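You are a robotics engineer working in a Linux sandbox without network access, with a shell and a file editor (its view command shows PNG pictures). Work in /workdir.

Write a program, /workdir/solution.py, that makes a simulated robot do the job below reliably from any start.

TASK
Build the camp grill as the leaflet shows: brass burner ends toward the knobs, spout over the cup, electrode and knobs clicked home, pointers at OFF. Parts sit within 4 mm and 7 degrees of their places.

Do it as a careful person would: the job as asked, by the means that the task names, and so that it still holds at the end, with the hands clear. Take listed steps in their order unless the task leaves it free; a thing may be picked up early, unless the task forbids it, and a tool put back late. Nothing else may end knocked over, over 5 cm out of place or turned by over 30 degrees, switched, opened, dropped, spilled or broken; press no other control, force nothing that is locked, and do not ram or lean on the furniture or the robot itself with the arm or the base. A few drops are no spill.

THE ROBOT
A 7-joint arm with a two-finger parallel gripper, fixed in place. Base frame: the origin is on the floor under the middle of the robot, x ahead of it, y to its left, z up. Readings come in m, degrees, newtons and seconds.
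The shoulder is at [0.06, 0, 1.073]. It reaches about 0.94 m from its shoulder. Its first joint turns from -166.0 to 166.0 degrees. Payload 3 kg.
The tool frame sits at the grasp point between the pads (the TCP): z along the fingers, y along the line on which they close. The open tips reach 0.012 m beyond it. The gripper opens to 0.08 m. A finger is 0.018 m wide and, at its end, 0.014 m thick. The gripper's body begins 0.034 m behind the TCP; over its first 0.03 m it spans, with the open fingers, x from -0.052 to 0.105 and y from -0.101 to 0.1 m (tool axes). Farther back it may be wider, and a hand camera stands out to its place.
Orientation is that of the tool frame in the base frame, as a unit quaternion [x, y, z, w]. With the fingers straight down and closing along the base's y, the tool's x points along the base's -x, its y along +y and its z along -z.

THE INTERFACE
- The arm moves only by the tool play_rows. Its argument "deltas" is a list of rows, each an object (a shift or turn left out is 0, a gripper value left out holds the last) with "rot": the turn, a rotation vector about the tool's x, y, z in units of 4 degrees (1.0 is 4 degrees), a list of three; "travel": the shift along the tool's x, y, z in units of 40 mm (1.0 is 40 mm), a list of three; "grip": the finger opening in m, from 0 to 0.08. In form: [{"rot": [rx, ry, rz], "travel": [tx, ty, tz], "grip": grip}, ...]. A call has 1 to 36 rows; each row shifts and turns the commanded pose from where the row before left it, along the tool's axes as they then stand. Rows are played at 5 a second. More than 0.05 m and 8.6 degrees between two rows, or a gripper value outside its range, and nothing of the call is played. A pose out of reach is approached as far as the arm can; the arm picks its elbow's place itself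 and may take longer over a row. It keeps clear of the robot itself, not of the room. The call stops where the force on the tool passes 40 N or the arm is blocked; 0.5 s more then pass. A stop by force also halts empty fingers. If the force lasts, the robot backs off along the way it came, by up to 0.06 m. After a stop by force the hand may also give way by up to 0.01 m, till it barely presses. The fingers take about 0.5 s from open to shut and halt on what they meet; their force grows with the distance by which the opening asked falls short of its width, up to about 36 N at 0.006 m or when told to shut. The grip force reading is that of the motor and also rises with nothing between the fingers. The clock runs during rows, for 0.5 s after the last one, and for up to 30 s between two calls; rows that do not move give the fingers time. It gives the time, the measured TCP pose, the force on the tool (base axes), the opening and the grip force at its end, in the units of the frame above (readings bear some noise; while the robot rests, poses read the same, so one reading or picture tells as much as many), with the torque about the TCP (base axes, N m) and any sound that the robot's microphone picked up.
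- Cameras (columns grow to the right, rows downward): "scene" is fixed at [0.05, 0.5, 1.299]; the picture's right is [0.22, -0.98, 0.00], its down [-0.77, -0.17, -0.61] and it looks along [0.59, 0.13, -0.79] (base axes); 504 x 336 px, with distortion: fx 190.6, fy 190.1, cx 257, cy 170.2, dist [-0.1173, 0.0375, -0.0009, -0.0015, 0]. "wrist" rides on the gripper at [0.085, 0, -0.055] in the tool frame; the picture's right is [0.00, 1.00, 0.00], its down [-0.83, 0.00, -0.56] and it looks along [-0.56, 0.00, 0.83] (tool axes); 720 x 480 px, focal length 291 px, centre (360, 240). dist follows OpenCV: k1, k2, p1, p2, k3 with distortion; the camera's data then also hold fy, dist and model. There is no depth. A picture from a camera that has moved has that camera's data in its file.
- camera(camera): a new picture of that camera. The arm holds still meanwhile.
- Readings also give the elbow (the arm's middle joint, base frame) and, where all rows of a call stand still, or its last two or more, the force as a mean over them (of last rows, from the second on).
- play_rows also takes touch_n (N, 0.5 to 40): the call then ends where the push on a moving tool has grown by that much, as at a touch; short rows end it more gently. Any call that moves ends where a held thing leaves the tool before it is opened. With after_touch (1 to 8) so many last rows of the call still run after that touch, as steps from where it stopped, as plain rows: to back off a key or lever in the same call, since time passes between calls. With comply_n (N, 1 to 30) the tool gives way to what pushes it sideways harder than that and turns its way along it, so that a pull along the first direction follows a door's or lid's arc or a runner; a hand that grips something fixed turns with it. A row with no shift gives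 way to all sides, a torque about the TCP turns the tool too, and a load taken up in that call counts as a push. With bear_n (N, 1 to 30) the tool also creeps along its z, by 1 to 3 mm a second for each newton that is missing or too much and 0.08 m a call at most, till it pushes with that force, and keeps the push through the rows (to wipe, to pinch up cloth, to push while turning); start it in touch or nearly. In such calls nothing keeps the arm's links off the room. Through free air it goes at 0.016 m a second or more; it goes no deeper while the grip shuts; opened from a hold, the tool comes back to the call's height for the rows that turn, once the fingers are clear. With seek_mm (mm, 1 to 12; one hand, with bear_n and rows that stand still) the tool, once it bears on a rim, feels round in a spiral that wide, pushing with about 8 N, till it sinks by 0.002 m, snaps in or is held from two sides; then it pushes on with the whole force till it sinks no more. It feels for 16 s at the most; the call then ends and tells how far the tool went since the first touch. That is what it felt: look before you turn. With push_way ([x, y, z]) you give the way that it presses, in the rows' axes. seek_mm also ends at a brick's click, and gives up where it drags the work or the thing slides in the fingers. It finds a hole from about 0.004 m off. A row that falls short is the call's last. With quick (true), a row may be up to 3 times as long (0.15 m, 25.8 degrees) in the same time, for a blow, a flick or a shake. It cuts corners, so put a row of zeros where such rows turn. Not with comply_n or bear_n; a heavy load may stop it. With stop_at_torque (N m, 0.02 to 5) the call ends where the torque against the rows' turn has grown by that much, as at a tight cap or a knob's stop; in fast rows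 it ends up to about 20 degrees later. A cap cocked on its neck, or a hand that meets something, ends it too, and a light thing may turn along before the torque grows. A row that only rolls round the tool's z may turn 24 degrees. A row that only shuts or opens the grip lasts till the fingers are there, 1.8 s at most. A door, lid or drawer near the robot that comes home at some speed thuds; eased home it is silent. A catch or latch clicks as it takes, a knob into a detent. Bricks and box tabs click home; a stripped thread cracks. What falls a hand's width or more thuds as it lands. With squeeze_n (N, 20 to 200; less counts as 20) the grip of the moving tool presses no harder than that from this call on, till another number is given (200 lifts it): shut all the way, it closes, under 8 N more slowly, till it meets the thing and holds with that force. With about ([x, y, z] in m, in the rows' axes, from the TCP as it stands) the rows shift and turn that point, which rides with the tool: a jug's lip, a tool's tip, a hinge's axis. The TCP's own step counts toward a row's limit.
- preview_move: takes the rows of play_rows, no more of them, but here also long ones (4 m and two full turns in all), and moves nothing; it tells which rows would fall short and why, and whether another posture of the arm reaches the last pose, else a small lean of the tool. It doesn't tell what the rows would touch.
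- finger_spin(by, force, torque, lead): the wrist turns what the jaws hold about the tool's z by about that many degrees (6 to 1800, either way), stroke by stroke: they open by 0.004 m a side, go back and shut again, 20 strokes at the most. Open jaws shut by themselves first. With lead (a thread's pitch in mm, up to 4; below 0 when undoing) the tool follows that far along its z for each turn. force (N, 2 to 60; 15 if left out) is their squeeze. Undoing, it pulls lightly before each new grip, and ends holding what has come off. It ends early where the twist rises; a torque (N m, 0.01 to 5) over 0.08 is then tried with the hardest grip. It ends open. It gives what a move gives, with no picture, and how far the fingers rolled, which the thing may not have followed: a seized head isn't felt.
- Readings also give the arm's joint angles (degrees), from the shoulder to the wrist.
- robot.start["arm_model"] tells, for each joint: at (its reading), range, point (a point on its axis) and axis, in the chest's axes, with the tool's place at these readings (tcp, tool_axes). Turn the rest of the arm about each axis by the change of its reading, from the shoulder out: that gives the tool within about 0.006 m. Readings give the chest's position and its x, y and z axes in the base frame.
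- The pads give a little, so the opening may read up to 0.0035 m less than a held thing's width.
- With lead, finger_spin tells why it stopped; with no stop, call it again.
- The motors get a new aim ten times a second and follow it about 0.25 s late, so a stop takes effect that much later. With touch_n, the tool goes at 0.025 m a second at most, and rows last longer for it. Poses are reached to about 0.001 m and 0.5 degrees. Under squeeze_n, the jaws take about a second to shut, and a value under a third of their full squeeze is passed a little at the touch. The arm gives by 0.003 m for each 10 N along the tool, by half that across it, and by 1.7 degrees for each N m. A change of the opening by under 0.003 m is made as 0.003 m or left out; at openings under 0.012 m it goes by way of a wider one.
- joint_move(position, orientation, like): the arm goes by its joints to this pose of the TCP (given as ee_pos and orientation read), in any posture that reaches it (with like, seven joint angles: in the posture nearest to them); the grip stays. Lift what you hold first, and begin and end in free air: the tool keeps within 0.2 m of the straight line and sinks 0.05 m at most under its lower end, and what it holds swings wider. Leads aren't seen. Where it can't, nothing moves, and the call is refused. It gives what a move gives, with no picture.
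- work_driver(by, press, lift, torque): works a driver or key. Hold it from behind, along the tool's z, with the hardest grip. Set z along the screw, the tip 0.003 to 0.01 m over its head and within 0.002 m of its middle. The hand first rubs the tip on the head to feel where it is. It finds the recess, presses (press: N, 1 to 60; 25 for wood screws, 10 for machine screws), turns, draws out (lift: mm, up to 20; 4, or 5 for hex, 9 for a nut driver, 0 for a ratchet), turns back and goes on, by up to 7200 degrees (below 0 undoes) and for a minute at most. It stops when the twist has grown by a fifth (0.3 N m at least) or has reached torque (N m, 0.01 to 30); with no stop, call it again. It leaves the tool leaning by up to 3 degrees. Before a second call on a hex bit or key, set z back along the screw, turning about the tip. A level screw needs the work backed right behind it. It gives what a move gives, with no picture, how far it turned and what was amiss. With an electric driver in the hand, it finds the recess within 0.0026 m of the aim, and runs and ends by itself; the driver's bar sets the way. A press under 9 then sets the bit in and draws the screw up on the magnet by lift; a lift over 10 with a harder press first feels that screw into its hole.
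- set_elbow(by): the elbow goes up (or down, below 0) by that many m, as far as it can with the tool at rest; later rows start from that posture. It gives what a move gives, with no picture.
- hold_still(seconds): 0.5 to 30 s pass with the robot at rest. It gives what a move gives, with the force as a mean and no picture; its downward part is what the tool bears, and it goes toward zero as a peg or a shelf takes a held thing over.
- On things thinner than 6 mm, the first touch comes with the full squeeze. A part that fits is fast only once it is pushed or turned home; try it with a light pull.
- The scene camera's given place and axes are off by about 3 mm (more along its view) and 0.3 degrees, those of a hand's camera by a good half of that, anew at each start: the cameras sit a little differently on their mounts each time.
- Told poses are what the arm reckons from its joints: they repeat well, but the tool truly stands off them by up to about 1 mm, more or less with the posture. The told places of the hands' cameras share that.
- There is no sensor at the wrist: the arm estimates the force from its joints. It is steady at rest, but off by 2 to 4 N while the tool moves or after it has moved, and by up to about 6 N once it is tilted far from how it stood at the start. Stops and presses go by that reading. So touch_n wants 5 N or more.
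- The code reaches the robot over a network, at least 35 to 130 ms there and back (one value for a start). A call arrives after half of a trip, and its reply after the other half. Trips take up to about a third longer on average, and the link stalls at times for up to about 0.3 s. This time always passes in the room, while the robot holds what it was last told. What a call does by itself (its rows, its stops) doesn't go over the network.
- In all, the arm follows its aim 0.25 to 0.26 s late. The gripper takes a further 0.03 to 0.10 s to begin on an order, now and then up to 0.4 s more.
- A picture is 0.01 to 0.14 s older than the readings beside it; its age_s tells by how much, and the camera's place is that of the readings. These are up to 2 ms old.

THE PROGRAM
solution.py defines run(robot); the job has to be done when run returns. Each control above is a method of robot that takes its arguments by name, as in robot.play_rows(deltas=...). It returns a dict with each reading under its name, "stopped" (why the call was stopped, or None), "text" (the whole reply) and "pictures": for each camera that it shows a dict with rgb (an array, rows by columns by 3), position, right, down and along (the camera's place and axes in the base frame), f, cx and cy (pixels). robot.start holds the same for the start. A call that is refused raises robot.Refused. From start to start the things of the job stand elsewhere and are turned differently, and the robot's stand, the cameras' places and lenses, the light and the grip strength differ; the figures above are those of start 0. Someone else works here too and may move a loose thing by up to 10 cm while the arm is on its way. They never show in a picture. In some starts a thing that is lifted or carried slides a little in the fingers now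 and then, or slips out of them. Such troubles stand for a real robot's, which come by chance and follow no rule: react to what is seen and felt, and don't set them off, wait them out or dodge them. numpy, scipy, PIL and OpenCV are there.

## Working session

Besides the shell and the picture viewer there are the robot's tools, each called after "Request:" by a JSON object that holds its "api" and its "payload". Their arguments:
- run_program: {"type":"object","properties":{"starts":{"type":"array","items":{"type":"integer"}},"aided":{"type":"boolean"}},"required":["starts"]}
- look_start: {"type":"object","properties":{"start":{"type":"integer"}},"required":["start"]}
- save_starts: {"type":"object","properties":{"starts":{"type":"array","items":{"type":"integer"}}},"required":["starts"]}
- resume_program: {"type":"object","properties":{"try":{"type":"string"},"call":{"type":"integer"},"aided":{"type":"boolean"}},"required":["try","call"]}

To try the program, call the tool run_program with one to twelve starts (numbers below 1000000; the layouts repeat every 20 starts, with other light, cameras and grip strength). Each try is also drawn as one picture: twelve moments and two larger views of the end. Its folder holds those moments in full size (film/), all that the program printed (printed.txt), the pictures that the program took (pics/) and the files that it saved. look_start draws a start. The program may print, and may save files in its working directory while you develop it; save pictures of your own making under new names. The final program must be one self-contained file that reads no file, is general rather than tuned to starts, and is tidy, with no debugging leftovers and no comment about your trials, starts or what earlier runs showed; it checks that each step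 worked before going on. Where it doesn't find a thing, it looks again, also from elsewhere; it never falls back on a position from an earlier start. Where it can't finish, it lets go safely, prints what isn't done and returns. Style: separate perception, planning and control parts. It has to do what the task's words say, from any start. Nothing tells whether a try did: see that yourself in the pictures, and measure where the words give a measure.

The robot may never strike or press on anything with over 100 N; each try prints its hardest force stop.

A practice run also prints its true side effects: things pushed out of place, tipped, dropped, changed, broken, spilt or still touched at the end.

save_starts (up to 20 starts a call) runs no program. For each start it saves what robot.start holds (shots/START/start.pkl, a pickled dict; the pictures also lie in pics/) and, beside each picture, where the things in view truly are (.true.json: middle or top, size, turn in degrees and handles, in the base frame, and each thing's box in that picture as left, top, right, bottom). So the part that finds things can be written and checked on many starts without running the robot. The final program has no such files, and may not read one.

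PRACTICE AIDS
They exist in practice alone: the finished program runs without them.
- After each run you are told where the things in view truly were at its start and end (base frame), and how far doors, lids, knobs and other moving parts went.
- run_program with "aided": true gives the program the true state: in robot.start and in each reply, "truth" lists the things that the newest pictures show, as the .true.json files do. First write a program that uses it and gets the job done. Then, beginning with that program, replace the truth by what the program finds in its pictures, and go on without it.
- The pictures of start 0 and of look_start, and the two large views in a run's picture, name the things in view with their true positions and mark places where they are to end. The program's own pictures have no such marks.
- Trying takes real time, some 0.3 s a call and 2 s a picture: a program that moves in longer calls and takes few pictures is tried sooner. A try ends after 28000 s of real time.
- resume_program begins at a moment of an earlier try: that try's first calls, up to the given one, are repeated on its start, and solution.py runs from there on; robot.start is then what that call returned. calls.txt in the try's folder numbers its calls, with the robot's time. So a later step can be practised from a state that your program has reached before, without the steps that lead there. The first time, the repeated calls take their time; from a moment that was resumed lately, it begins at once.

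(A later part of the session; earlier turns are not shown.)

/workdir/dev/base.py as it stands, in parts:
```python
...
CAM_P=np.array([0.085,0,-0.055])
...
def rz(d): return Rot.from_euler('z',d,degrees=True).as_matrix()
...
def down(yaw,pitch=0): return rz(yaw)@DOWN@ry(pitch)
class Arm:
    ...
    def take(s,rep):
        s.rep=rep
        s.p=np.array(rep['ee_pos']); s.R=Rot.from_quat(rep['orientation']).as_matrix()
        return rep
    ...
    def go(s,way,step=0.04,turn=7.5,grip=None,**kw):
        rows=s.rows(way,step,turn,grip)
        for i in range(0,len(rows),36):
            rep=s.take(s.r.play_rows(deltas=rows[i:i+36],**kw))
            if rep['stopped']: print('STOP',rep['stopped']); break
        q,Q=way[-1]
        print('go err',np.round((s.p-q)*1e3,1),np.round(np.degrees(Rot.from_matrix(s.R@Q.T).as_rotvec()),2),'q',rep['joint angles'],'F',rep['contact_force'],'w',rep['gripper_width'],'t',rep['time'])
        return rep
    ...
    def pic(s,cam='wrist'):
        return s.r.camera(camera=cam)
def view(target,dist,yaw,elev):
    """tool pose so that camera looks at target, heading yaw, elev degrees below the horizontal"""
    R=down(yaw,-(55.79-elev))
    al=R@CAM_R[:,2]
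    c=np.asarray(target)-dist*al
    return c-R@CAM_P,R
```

View /workdir/tmp/a.png

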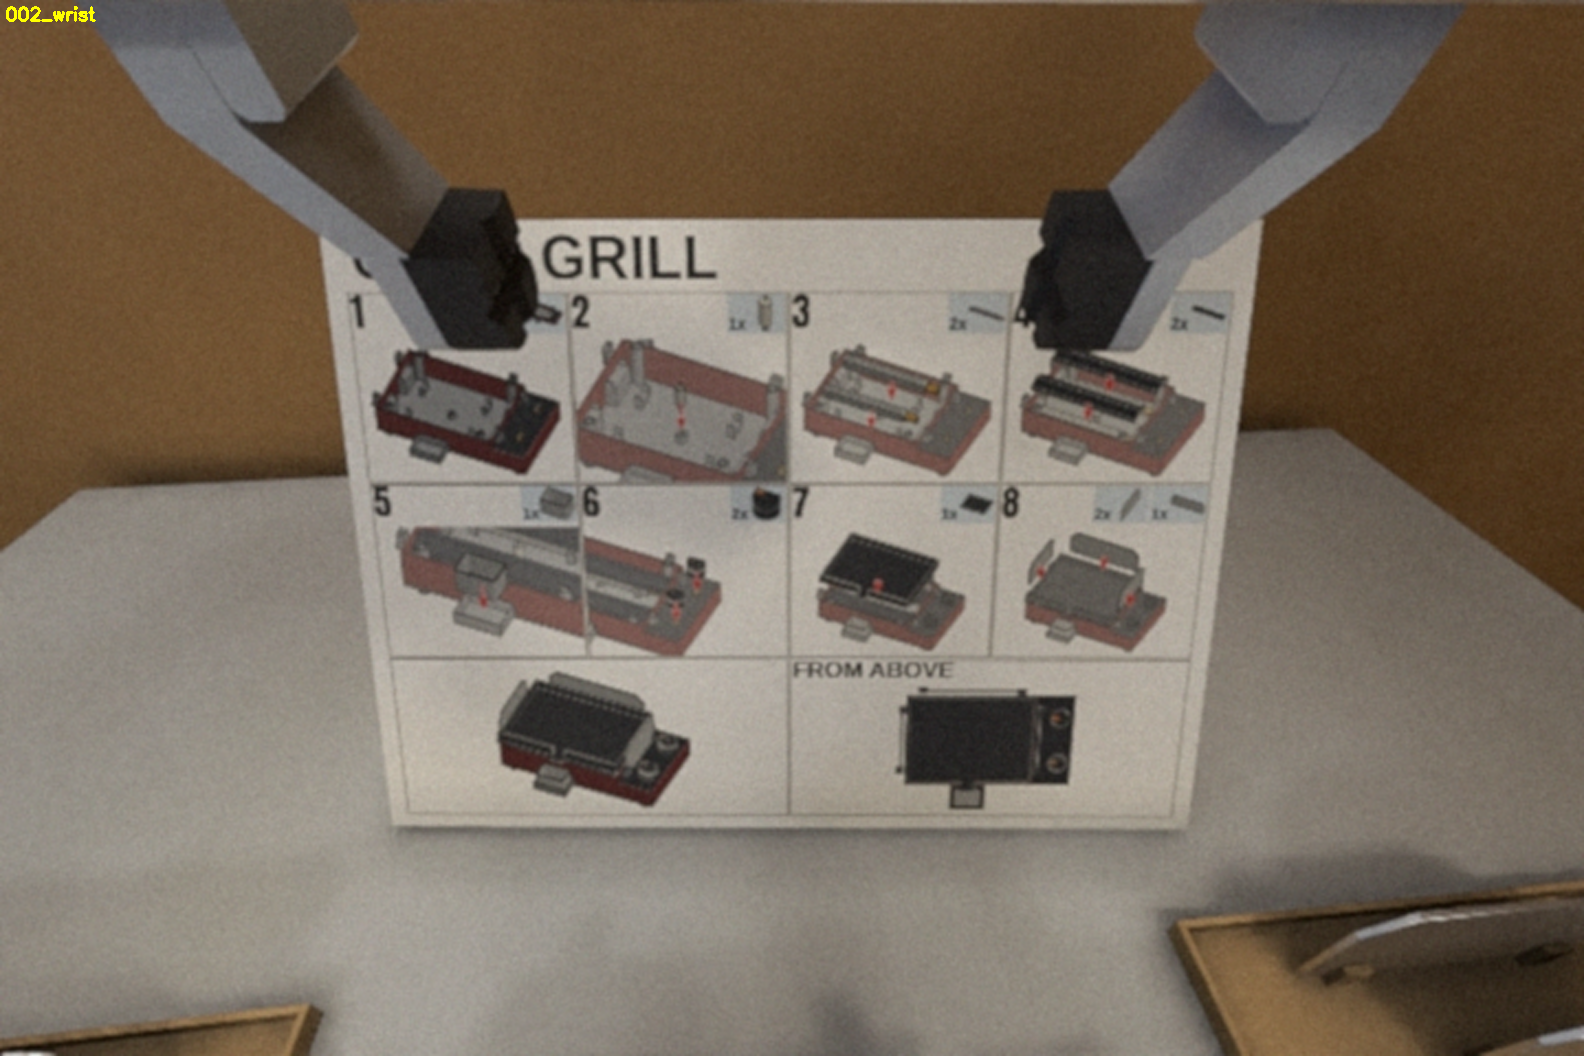

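View /workdir/tmp/b.png

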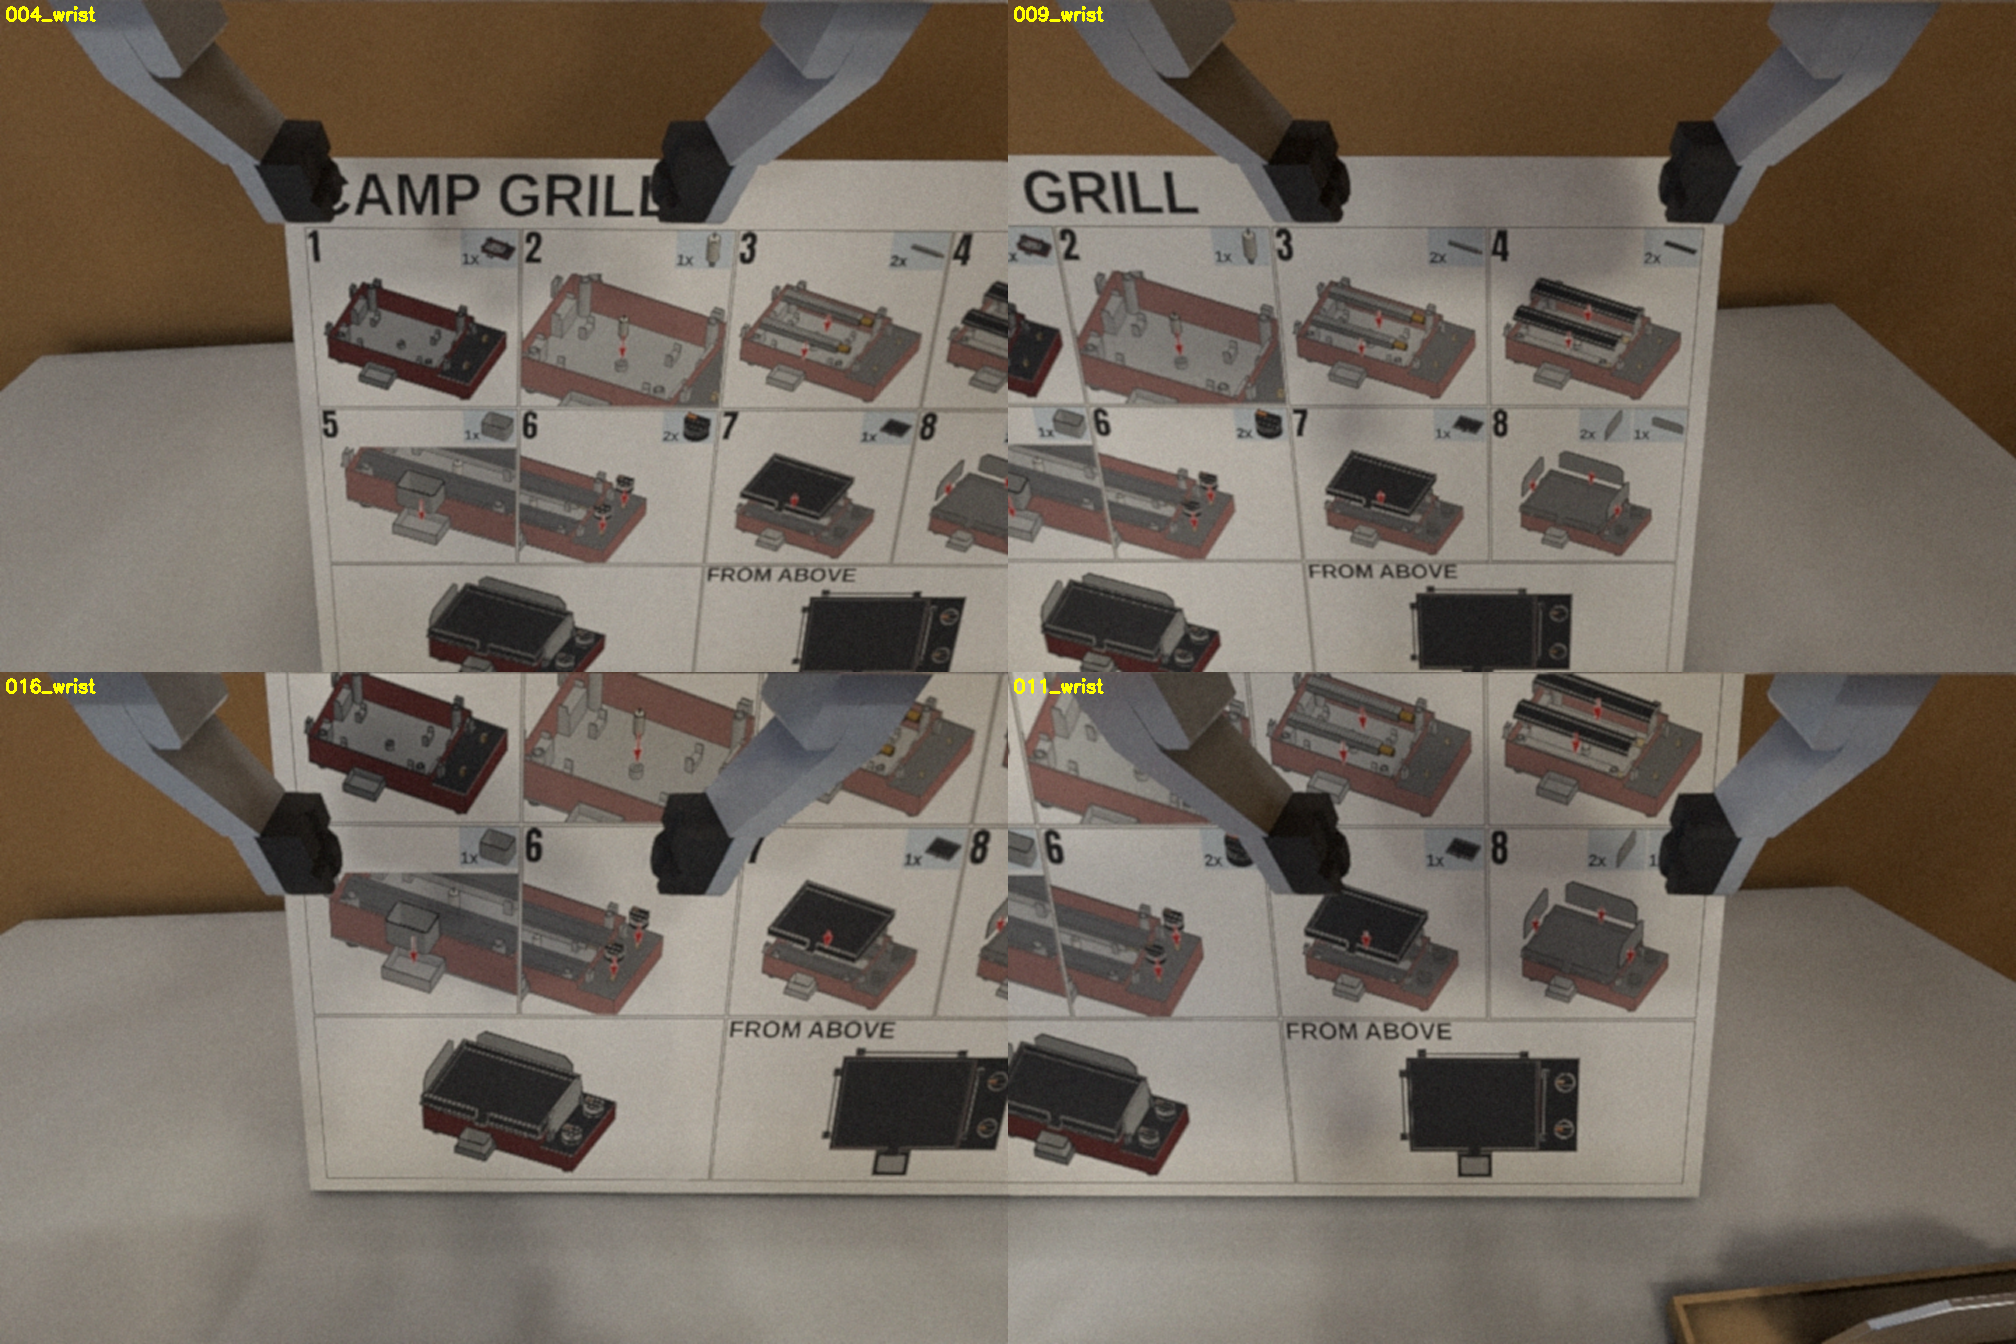

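View /workdir/tmp/c.png

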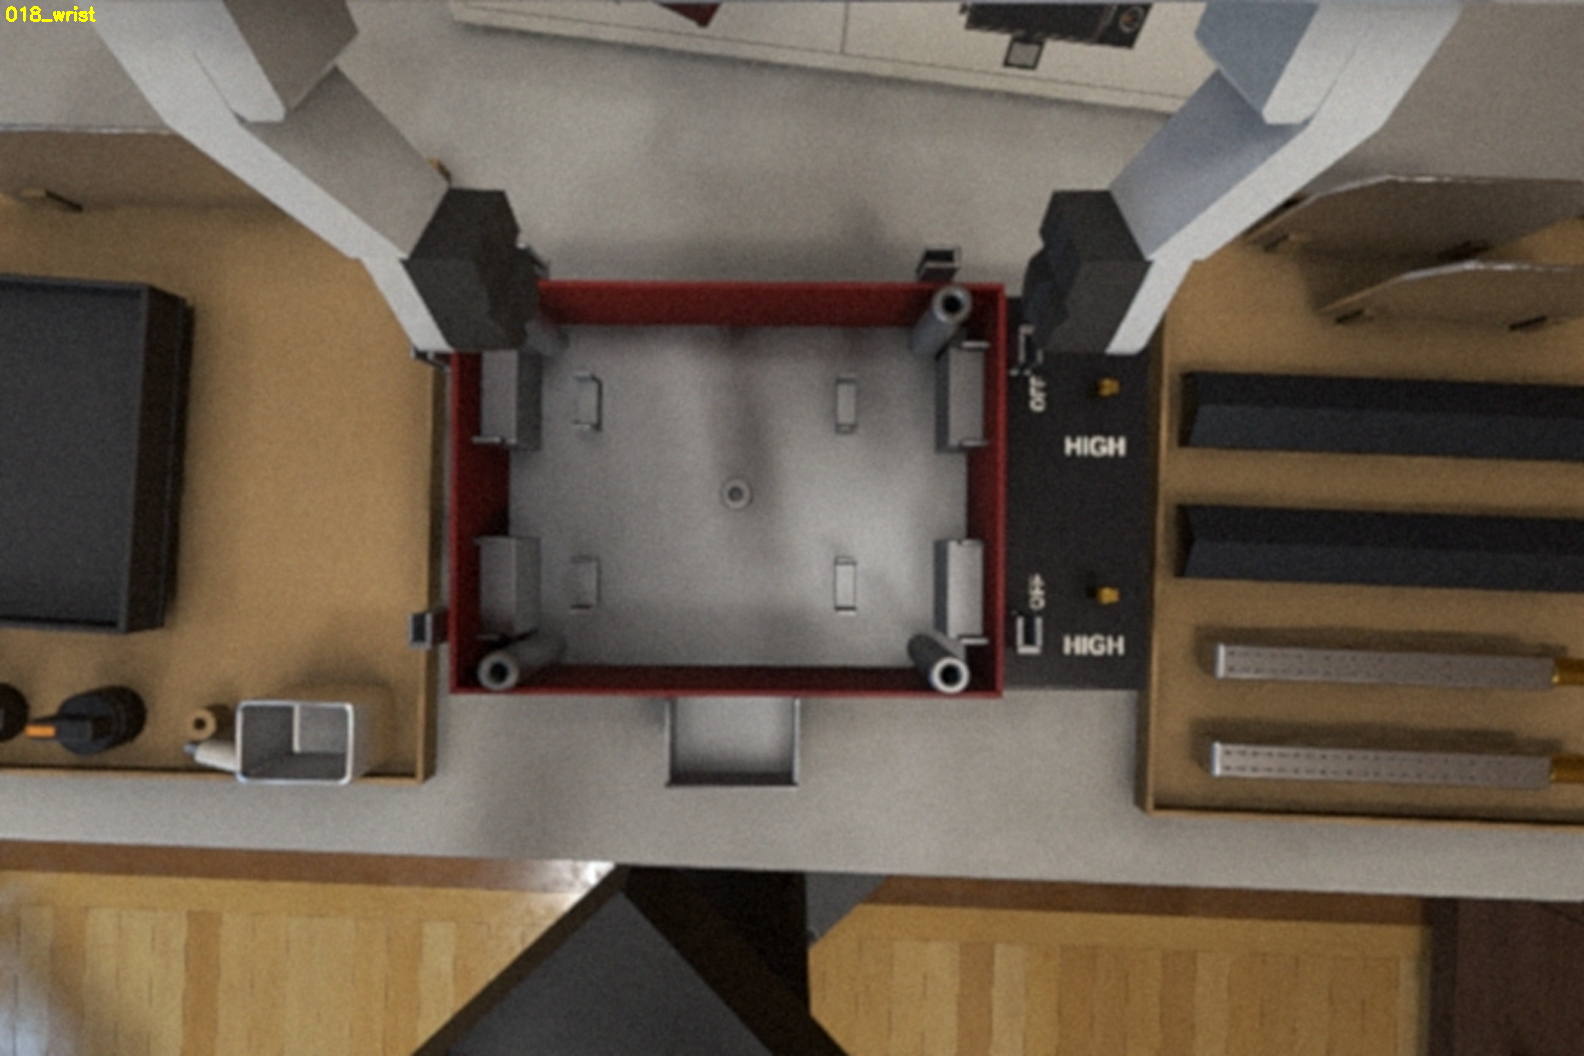

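```bash
cd /workdir && cat >> dev/base.py <<'E'
class Rig(Arm):
    """keeps an unwrapped yaw and logs pictures"""
    def __init__(s,robot):
        super().__init__(robot); s.log=[]
        s.sync()
    def sync(s):
        j=s.rep['joint angles']; g=j[0]+j[2]-j[6]
        y=np.degrees(np.arctan2(-s.R[0,1],s.R[1,1]))
        s.yaw=y+360*round((g-y)/360); s.pitch=0
        Q=down(s.yaw).T@s.R; s.pitch=np.degrees(np.arctan2(Q[0,2],Q[2,2]))
    def fly(s,p,yaw,pitch=0,zs=None,**kw):
        p=np.asarray(p,float); way=[]
        a=s.p.copy(); b=p.copy()
        if zs is not None:
            a[2]=max(a[2],zs); b[2]=max(b[2],zs); way.append((a,s.R))
        n=int(abs(yaw-s.yaw)//45)+1
        for i in range(1,n+1):
            t=i/n; way.append((a+(b-a)*t,down(s.yaw+(yaw-s.yaw)*t,s.pitch+(pitch-s.pitch)*t)))
        if zs is not None: way.append((p,down(yaw,pitch)))
        rep=s.go(way,**kw); s.yaw=yaw; s.pitch=pitch
        return rep
    def snap(s,tag='',cam='wrist'):
        s.take(s.r.hold_still(seconds=0.5))
        rep=s.pic(cam); d=dict(rep['pictures'][cam]); d.update(tag=tag,p=s.p,R=s.R,truth=rep.get('truth'),w=s.rep['gripper_width'],q=s.rep['joint angles'])
        s.log.append(d); return d
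    def look(s,target,dist,yaw,elev,tag='',zs=None,zmin=0.845):
        while True:
            p,R=view(target,dist,yaw,elev)
            c=p+R@CAM_P
            if min(p[2]-0.015,c[2]-0.03)>zmin: break
            dist+=0.005
        s.fly(p,yaw,-(55.79-elev),zs=zs); return s.snap(tag)
    def save(s): pickle.dump(s.log,open('log.pkl','wb'))
def find(truth,name): return [t for t in truth if t['name']==name]
E
cat > dev/e2.py <<'E'
def run(robot):
    a=Rig(robot)
    T=robot.start['truth']
    fb=find(T,'camp grill firebox')[0]
    R=rz(fb['yaw']); O=np.array(fb['centre'])+R@[-0.03,0.017,0]; O[2]=0.74
    W=lambda x,y,z: O+R@[x,y,z]
    y0=fb['yaw']+90
    for yaw in (y0-90,y0,y0+90,y0+180):
        a.look(W(0.02,0,.04),.26,yaw,80,'all',zs=0.93)
        a.look(W(0.02,0,.04),.24,yaw,56,'all')
        for x,y in ((-.1,-.06),(-.1,.06),(0,0),(.12,.06),(.12,-.06)):
            a.look(W(x,y,.05),.14,yaw,70,f'c{x},{y}',zmin=0.83)
        if abs(yaw-y0)<1:
            a.look(W(0,-.11,.02),.15,yaw,70,'cup')
            a.look(W(0,-.11,.02),.15,yaw,45,'cup')
    a.fly(W(0,0,.25),y0+90)
    for name,d in (('white spark electrode',.125),('camp grill knob',.135),('small grease cup',.14),('small cooking plate',.22),('long wind guard',.2)):
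        c=np.array(find(T,name)[0]['centre'])
        zm=0.82 if name=='long wind guard' else 0.785
        for yaw,el in ((135,70),(45,85),(45,45),(-10,60)):
            a.look(c,d,yaw,el,name,zs=0.87,zmin=zm)
    for name,d in (('burner tube',.16),('flame shield',.18),('short wind guard',.17)):
        c=np.array(find(T,name)[0]['centre'])
        zm=0.82
        for yaw,el in ((-45,45),(45,85),(45,45),(135,50)):
            a.look(c,d,yaw,el,name,zs=0.9,zmin=zm)
    a.save()
E
cat dev/base.py dev/e2.py > solution.py
```

```text
(no output)
```

Request:
{"api": "run_program", "payload": {"starts": [16], "aided": true}}

```text
start 16: the program ran to its end; ended at 243 s after 187 calls; force stops 0; side effects: none; picture: runs/004_start16/film.png
truly, at the start (base frame, m): camp grill firebox middle [0.34, 0.337, 0.781], turned -46.0 degrees; burner tube middle [0.479, 0.027, 0.752], turned -45.0 degrees; flame shield middle [0.559, 0.106, 0.753], turned -45.0 degrees; burner tube middle [0.515, 0.063, 0.752], turned -45.0 degrees; flame shield middle [0.608, 0.155, 0.753], turned -45.0 degrees; long wind guard middle [0.217, 0.677, 0.778], turned -45.0 degrees; short wind guard middle [0.659, 0.235, 0.778], turned -45.0 degrees; short wind guard middle [0.661, 0.18, 0.778], turned -45.0 degrees; small grease cup middle [0.083, 0.419, 0.762], turned -45.0 degrees; small cooking plate middle [0.125, 0.584, 0.759], turned -45.0 degrees; camp grill knob middle [-0.049, 0.552, 0.758], turned -45.0 degrees; camp grill knob middle [-0.004, 0.506, 0.758], turned -45.0 degrees; white spark electrode middle [0.052, 0.488, 0.75], turned -5.0 degrees; burner tray middle [0.573, 0.12, 0.751], turned -45.0 degrees; camp grill leaflet middle [0.631, 0.511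, 0.873], turned -47.0 degrees
truly, at the end (base frame, m): camp grill firebox middle [0.34, 0.337, 0.781], turned -46.0 degrees; burner tube middle [0.479, 0.027, 0.752], turned -45.0 degrees; flame shield middle [0.559, 0.106, 0.753], turned -45.0 degrees; burner tube middle [0.515, 0.063, 0.752], turned -45.0 degrees; flame shield middle [0.608, 0.155, 0.753], turned -45.0 degrees; long wind guard middle [0.217, 0.677, 0.778], turned -45.0 degrees; short wind guard middle [0.659, 0.235, 0.778], turned -45.0 degrees; short wind guard middle [0.661, 0.18, 0.778], turned -45.0 degrees; small grease cup middle [0.083, 0.419, 0.762], turned -45.0 degrees; small cooking plate middle [0.125, 0.584, 0.759], turned -45.0 degrees; camp grill knob middle [-0.049, 0.552, 0.758], turned -45.0 degrees; camp grill knob middle [-0.004, 0.506, 0.758], turned -45.0 degrees; white spark electrode middle [0.052, 0.488, 0.75], turned -5.0 degrees; burner tray middle [0.573, 0.12, 0.751], turned -45.0 degrees; camp grill leaflet middle [0.631, 0.511, 0.873], turned -47.0 degrees
8.7, -29.7, 141.9, 112.4, 9.1, 53.1, -55.9] F [-0.2, 0.4, -0.1] w 0.0801 t 149.3
go err [-0.4  0.4 -0.6] [ 0.04  0.02 -0.05] q [-71.0, -46.2, 138.4, 87.5, 40.5, 87.9, 11.7] F [-0.1, -0.1, -0.6] w 0.0801 t 154.4
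go err [ 0.8 -0.1  1.2] [-0.11 -0.06  0.09] q [-40.4, -22.5, 131.7, 134.1, 20.4, 24.8, 31.4] F [1.0, 0.4, 0.1] w 0.0801 t 157.7
go err [ 0.  -0.1 -0.4] [-0.13  0.06  0.02] q [-50.4, -30.5, 134.0, 116.8, 36.3, 46.8, 71.4] F [-0.1, 0.9, 0.2] w 0.0801 t 161.3
go err [-0.1 -0.2  0.8] [ 0.17 -0.03 -0.11] q [-72.2, -48.8, 141.9, 82.2, 17.5, 65.3, -65.0] F [-0.3, 1.7, 1.0] w 0.0801 t 167.4
go err [-7.7 -7.3  0.9] [ 4.1  -2.25 27.19] q [-94.5, -73.6, 145.1, 29.0, 32.5, 106.8, -3.2] F [1.1, -0.3, 1.9] w 0.0801 t 171.7
go err [-0.   0.3  0.2] [ 0.02  0.01 -0.26] q [-48.4, -47.7, 123.3, 107.6, 48.2, 43.0, 7.3] F [0.8, 1.4, 0.6] w 0.0801 t 175.2
go err [-0.4 -0.   0.2] [-0.02  0.05  0.02] q [-58.9, -56.3, 121.2, 88.4, 55.4, 67.5, 59.4] F [-0.3, 1.0, 0.0] w 0.0801 t 178.8
go err [ 0.7 -0.6  1.3] [-0.21  0.06 -0.16] q [-90.0, -21.6, 111.2, 156.9, 42.5, 14.7, 27.3] F [0.6, 0.7, 0.4] w 0.0801 t 184.7
go err [ 0.3  0.6 -0.5] [-0.14  0.1   0.35] q [-113.6, -32.3, 126.4, 130.0, 11.7, 56.1, -42.5] F [-0.7, 0.4, 1.3] w 0.0801 t 190.2
go err [ 0.4 -0.  -1. ] [0.11 0.02 0.15] q [-74.6, 14.9, 64.2, 159.5, -28.2, 9.1, -29.2] F [-0.1, -1.1, 0.5] w 0.0801 t 193.9
go err [-0.6 -0.   1.1] [-0.26 -0.23  0.03] q [-78.4, 37.8, 71.6, 143.6, -53.4, 41.9, -98.1] F [0.8, 1.5, 1.6] w 0.0801 t 199.2
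go err [ 0.5 -0.1 -0.6] [0.16 0.41 0.1 ] q [-28.4, 20.2, 41.4, 138.3, -49.3, 29.5, 99.7] F [-0.7, -0.4, -0.4] w 0.0801 t 206.8
go err [-0.9 -0.1  0.9] [ 0.05 -0.21  0.11] q [-26.3, 44.9, 50.7, 105.7, -43.9, 80.5, 0.7] F [0.4, 1.3, 0.8] w 0.0801 t 212.3
go err [ 0.6  0.5 -0.2] [-0.45  0.17  0.08] q [-56.8, 28.3, 57.2, 142.4, -49.4, 20.9, -3.0] F [-0.4, 1.2, 0.2] w 0.0801 t 216.0
go err [ 0.4  0.3 -0.8] [ 0.12  0.12 -0.22] q [-60.6, 51.9, 69.5, 125.4, -57.7, 54.1, -89.6] F [-0.2, 1.1, 1.5] w 0.0801 t 221.2
go err [0.4 0.1 0.6] [ 0.02 -0.28 -0.12] q [-6.4, 35.2, 34.0, 109.1, -43.4, 44.6, 99.6] F [-0.6, 0.2, 0.8] w 0.0801 t 228.5
go err [-0.3  0.5  0.8] [-0.08 -0.12  0.27] q [2.9, 65.1, 43.2, 57.7, -43.5, 99.7, -4.2] F [0.2, 1.0, 1.5] w 0.0801 t 233.7
go err [-0.2  0.4  0.2] [-0.15  0.05  0.09] q [-32.6, 42.8, 53.4, 116.0, -50.2, 36.1, 5.9] F [-0.5, 0.6, 1.0] w 0.0801 t 237.2
go err [0.4 0.4 0.4] [0.33 0.27 0.24] q [-33.4, 61.1, 65.4, 97.6, -54.7, 64.4, -86.8] F [0.1, 0.0, 0.2] w 0.0801 t 242.3
```

```bash
cd /workdir && ls runs/004_start16; grep "go err" runs/004_start16/printed.txt | cut -c1-120 | head -36; cat > dev/lm.py <<'E'
import sys,cv2,numpy as np,pickle
# lm.py log out cols scale crop(x0,y0,x1,y1|-) idx...
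L=pickle.load(open(sys.argv[1],'rb')); out,cols,sc=sys.argv[2],int(sys.argv[3]),float(sys.argv[4])
crop=None if sys.argv[5]=='-' else list(map(int,sys.argv[5].split(',')))
idx=[]
for a in sys.argv[6:]:
    idx+= list(range(int(a.split(':')[0]),int(a.split(':')[1]))) if ':' in a else [int(a)]
ims=[]
for i in idx:
    if i>=len(L): break
    im=L[i]['rgb'][...,::-1]
    if im.shape[:2]!=(480,720): im=cv2.resize(im,(720,480))
    if crop: im=im[crop[1]:crop[3],crop[0]:crop[2]]
    im=(255*(im/255.)**0.75).astype(np.uint8)[::-1,::-1]
    im=cv2.resize(im,None,fx=sc,fy=sc,interpolation=cv2.INTER_CUBIC if sc>1 else cv2.INTER_AREA).copy()
    cv2.putText(im,f"{i} {L[i].get('tag','')}",(5,20),0,.6,(0,255,255),2)
    ims.append(im)
while len(ims)%cols: ims.append(ims[0]*0)
cv2.imwrite(out,np.vstack([np.hstack(ims[i:i+cols]) for i in range(0,len(ims),cols)]))
E
python3 dev/lm.py runs/004_start16/log.pkl tmp/a.png 2 1.4 - 9 10 12 13
```

```text
calls.txt
film
film.png
log.pkl
pics
printed.txt
solution.py
go err [-0.1  0.2  0.4] [-0.03  0.04 -0.25] q [33.3, -4.0, 10.5, 143.2, 35.5, 46.6, 63.9] F [0.2, 0.8, -0.2] w 0.0801 t 
go err [-0.   0.  -0.3] [ 0.26 -0.07  0.2 ] q [37.5, -0.3, 19.9, 143.7, 0.6, 36.3, 102.6] F [0.7, 0.5, 0.7] w 0.0801 t 5
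go err [ 0.   0.6 -0.5] [ 0.17 -0.05 -0.17] q [39.1, 6.3, 26.6, 153.1, 33.9, 18.8, 79.5] F [0.8, 1.8, 1.2] w 0.0801 t 7.
go err [ 0.   0.2 -0.5] [-0.24  0.13 -0.02] q [41.0, 20.0, 18.0, 132.0, 17.3, 26.8, 88.5] F [-0.3, 0.4, 1.4] w 0.0801 t 
go err [-0.4 -0.4  0.6] [ 0.18 -0.05 -0.07] q [30.2, 10.4, 19.0, 145.6, 26.1, 25.5, 71.3] F [0.1, 1.9, 0.7] w 0.0801 t 1
go err [1.3 0.9 0.3] [ 0.19 -0.07  0.08] q [23.0, 18.4, 11.4, 131.7, 19.0, 34.0, 63.7] F [0.1, 0.5, 0.4] w 0.0801 t 14.6
go err [0.6 0.1 0. ] [ 0.03 -0.11 -0.06] q [19.4, 3.9, 13.4, 153.4, 28.3, 28.5, 53.2] F [0.0, 0.6, 1.3] w 0.0801 t 17.2
go err [-0.6  0.2 -0.7] [-0.43 -0.21  0.2 ] q [29.3, 9.6, 21.6, 123.4, -1.0, 71.9, 7.8] F [-0.7, 0.3, -0.8] w 0.0801 t 2
go err [ 0.3 -0.5  0.2] [ 0.46 -0.02  0.05] q [30.4, -9.9, 22.5, 154.2, 7.2, 35.1, 2.8] F [0.3, 2.0, -0.5] w 0.0801 t 25
go err [-0.9  0.1 -0.8] [-0.24 -0.18  0.18] q [36.6, 14.9, 28.5, 137.6, -3.4, 42.7, 23.9] F [0.1, 0.3, 1.5] w 0.0801 t 2
go err [ 0.8  0.2 -0.2] [-0.28 -0.06  0.21] q [40.1, 29.8, 22.4, 112.9, -8.7, 53.5, 23.0] F [0.1, 0.5, -0.6] w 0.0801 t 
go err [-1.  -0.1 -0.1] [ 0.32  0.15 -0.27] q [30.7, 18.1, 21.7, 131.2, -5.8, 45.9, 12.9] F [-0.1, 1.9, 1.1] w 0.0801 t 
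go err [ 0.8 -0.4  0.2] [-0.15  0.1  -0.18] q [24.3, 25.2, 15.7, 118.7, -9.8, 51.9, 2.7] F [-2.1, 1.0, 0.9] w 0.0801 t 3
go err [-0.4 -0.4 -0.4] [ 0.17 -0.24  0.29] q [21.0, 9.3, 17.1, 143.9, -6.5, 41.3, -0.7] F [1.3, 0.6, 0.1] w 0.0801 t 37
go err [0.3 0.4 0.8] [ 0.1   0.06 -0.35] q [29.4, -2.1, 26.6, 154.8, 6.2, 41.2, 7.1] F [0.7, 1.1, 0.1] w 0.0801 t 39.6
go err [-0.3 -0.3 -0.5] [ 0.21 -0.03  0.28] q [13.3, -22.9, 68.3, 173.4, 67.7, 15.8, -28.3] F [0.4, 1.7, 0.5] w 0.0801 t
go err [-120.4 -102.3  -61.3] [ 38.87  -0.56 -86.67] q [14.2, -38.9, 67.6, 173.7, 68.4, 31.7, -27.2] F [-0.8, 1.2, -0.1]
go err [0.4 0.1 0.8] [ 0.02 -0.17  0.1 ] q [-18.7, -4.9, 64.5, 145.8, 7.0, 36.4, -94.0] F [-0.6, 0.6, -0.3] w 0.0801 t 4
go err [-0.6 -0.3 -0.3] [-0.32 -0.01 -0.18] q [13.9, 20.1, 57.8, 141.0, -44.5, 45.0, -26.1] F [1.0, 0.2, 0.1] w 0.0801 t
go err [-0.3 -0.1 -0.7] [-0.4   0.15  0.01] q [21.8, 34.4, 48.2, 119.3, -48.9, 54.9, -32.4] F [-0.2, 0.5, 0.0] w 0.0801 
go err [0.1 0.2 0. ] [ 0.65 -0.04  0.06] q [4.5, 20.4, 52.5, 138.9, -48.0, 41.8, -38.1] F [0.2, 2.7, -0.5] w 0.0801 t 56
go err [-0.2  0.1  0.1] [-0.    0.25  0.23] q [-3.2, 25.4, 46.6, 130.9, -51.4, 43.0, -51.6] F [-0.3, 1.9, 0.4] w 0.0801 
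go err [ 0.2  0.  -0.3] [-0.04 -0.12  0.22] q [-13.2, 5.1, 53.6, 154.7, -42.7, 27.7, -54.8] F [-0.3, 1.3, -1.2] w 0.0801
go err [ 0.3  0.2 -0.5] [ 0.01 -0.08  0.31] q [36.0, -11.0, 16.1, 161.5, -3.2, 5.0, -168.7] F [0.1, 0.1, 0.3] w 0.0801 t
go err [ 0.2 -0.  -0.4] [-0.32 -0.04  0.05] q [37.0, 5.8, 13.5, 135.7, -2.4, 38.6, -171.6] F [-0.4, 0.1, 1.2] w 0.0801 t
go err [-1.5 -0.3  1.8] [-0.07  0.06  0.03] q [50.1, 4.6, 12.5, 157.6, -49.9, 7.0, -112.5] F [-0.4, 0.8, 1.2] w 0.0801 t
go err [ 0.8 -0.5  0.1] [-0.14  0.04 -0.34] q [46.8, 17.2, 13.3, 139.2, -36.4, 13.0, -129.8] F [0.1, 0.4, -0.2] w 0.0801
go err [ 0.8  0.1 -0.4] [-0.07  0.29  0.31] q [34.9, 8.3, 12.6, 154.9, -37.1, 3.8, -140.4] F [0.7, 1.3, 0.3] w 0.0801 t 
go err [-0.1 -0.8 -0.1] [ 0.09 -0.   -0.07] q [11.8, 14.8, 22.1, 146.5, -25.6, 6.2, -166.3] F [-0.7, 0.3, 0.8] w 0.0801 
go err [ 0.2 -0.4 -0.7] [-0.04 -0.06  0.13] q [-33.0, 2.4, 64.2, 168.1, -19.5, -3.1, -173.6] F [0.6, 1.2, 0.2] w 0.0801 
go err [-0.4 -0.1  0.8] [ 0.11 -0.04 -0.16] q [-77.2, 13.3, 131.3, 141.3, -13.5, 48.3, -70.0] F [-0.9, 0.7, -0.6] w 0.08
go err [-0.8 -1.1  1.4] [-0.11 -0.04  0.08] q [-55.1, -28.1, 151.3, 128.0, 7.2, 38.6, -43.4] F [-0.6, 0.8, 0.8] w 0.0801
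go err [ 0.6 -0.2  0.1] [-0.13  0.37  0.34] q [-61.8, -38.9, 142.2, 113.2, 43.2, 69.5, 8.3] F [-1.7, 0.5, 0.5] w 0.0801 
go err [-0.5  0.5 -0.5] [ 0.2  -0.18 -0.01] q [-51.8, -25.6, 149.2, 141.8, 21.2, 10.2, 35.0] F [-0.2, 1.2, 1.1] w 0.0801
go err [-0.3  0.3 -0.1] [-0.04 -0.06 -0.34] q [-50.6, -26.4, 144.0, 136.7, 45.0, 27.6, 65.4] F [0.1, 0.3, 0.5] w 0.0801 
go err [-0.1 -0.6 39.3] [0.03 0.04 0.24] q [-60.3, -30.4, 163.5, 110.3, 1.4, 52.6, -31.7] F [-0.2, 0.3, -1.4] w 0.0801 t
```

View /workdir/tmp/a.png

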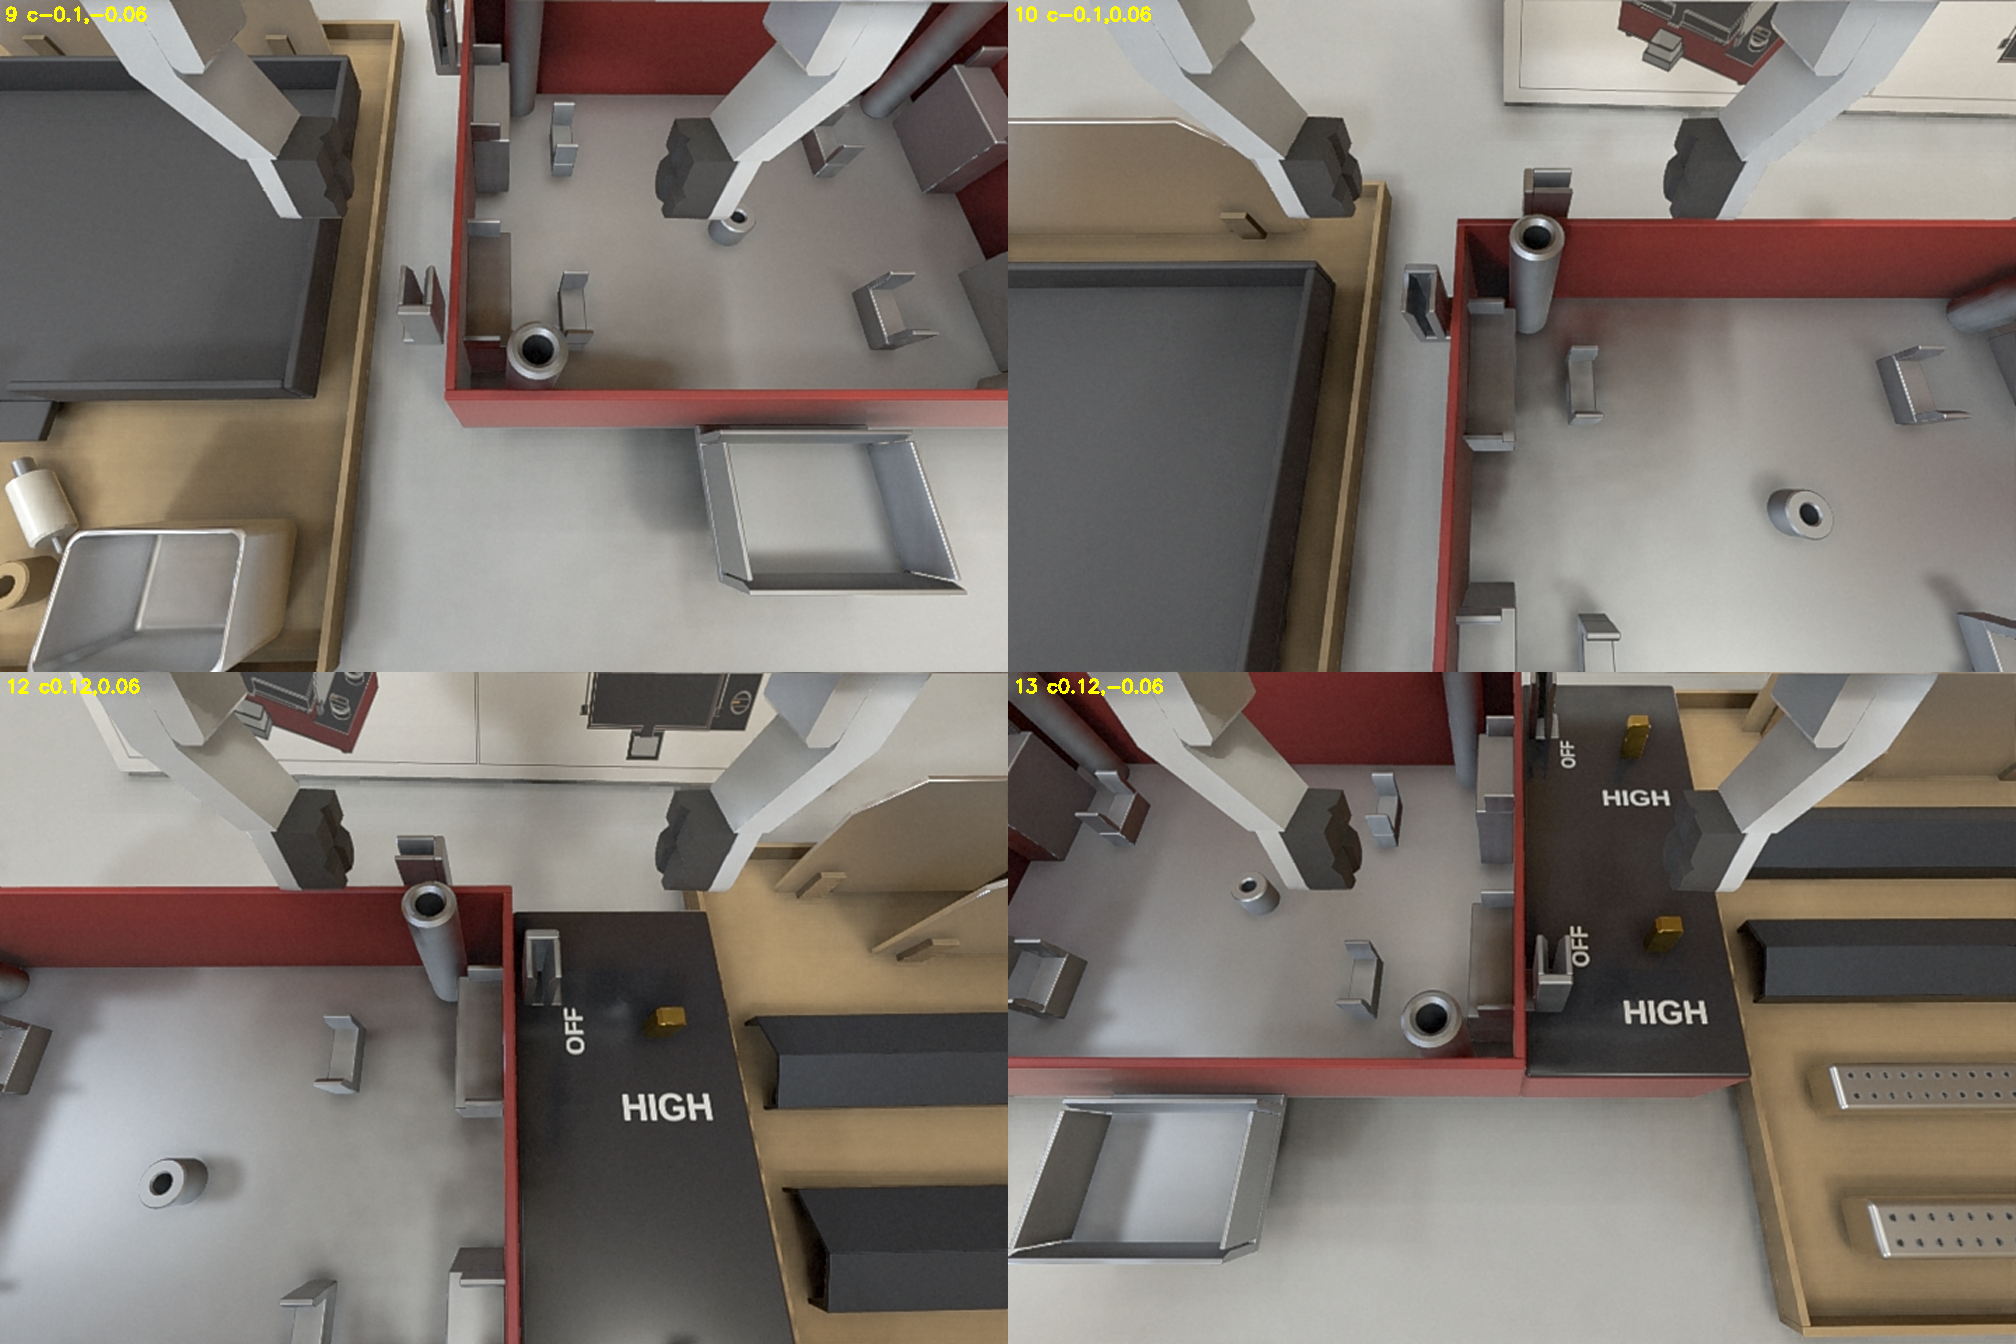

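```bash
cd /workdir && python3 dev/lm.py runs/004_start16/log.pkl tmp/a.png 3 2 200,130,520,370 30 32 33 34 36 37 38 40 41; python3 dev/lm.py runs/004_start16/log.pkl tmp/b.png 3 0.93 - 42 43 44 45 46 48 50 51 53 54 58 60
```

```text
(no output)
```

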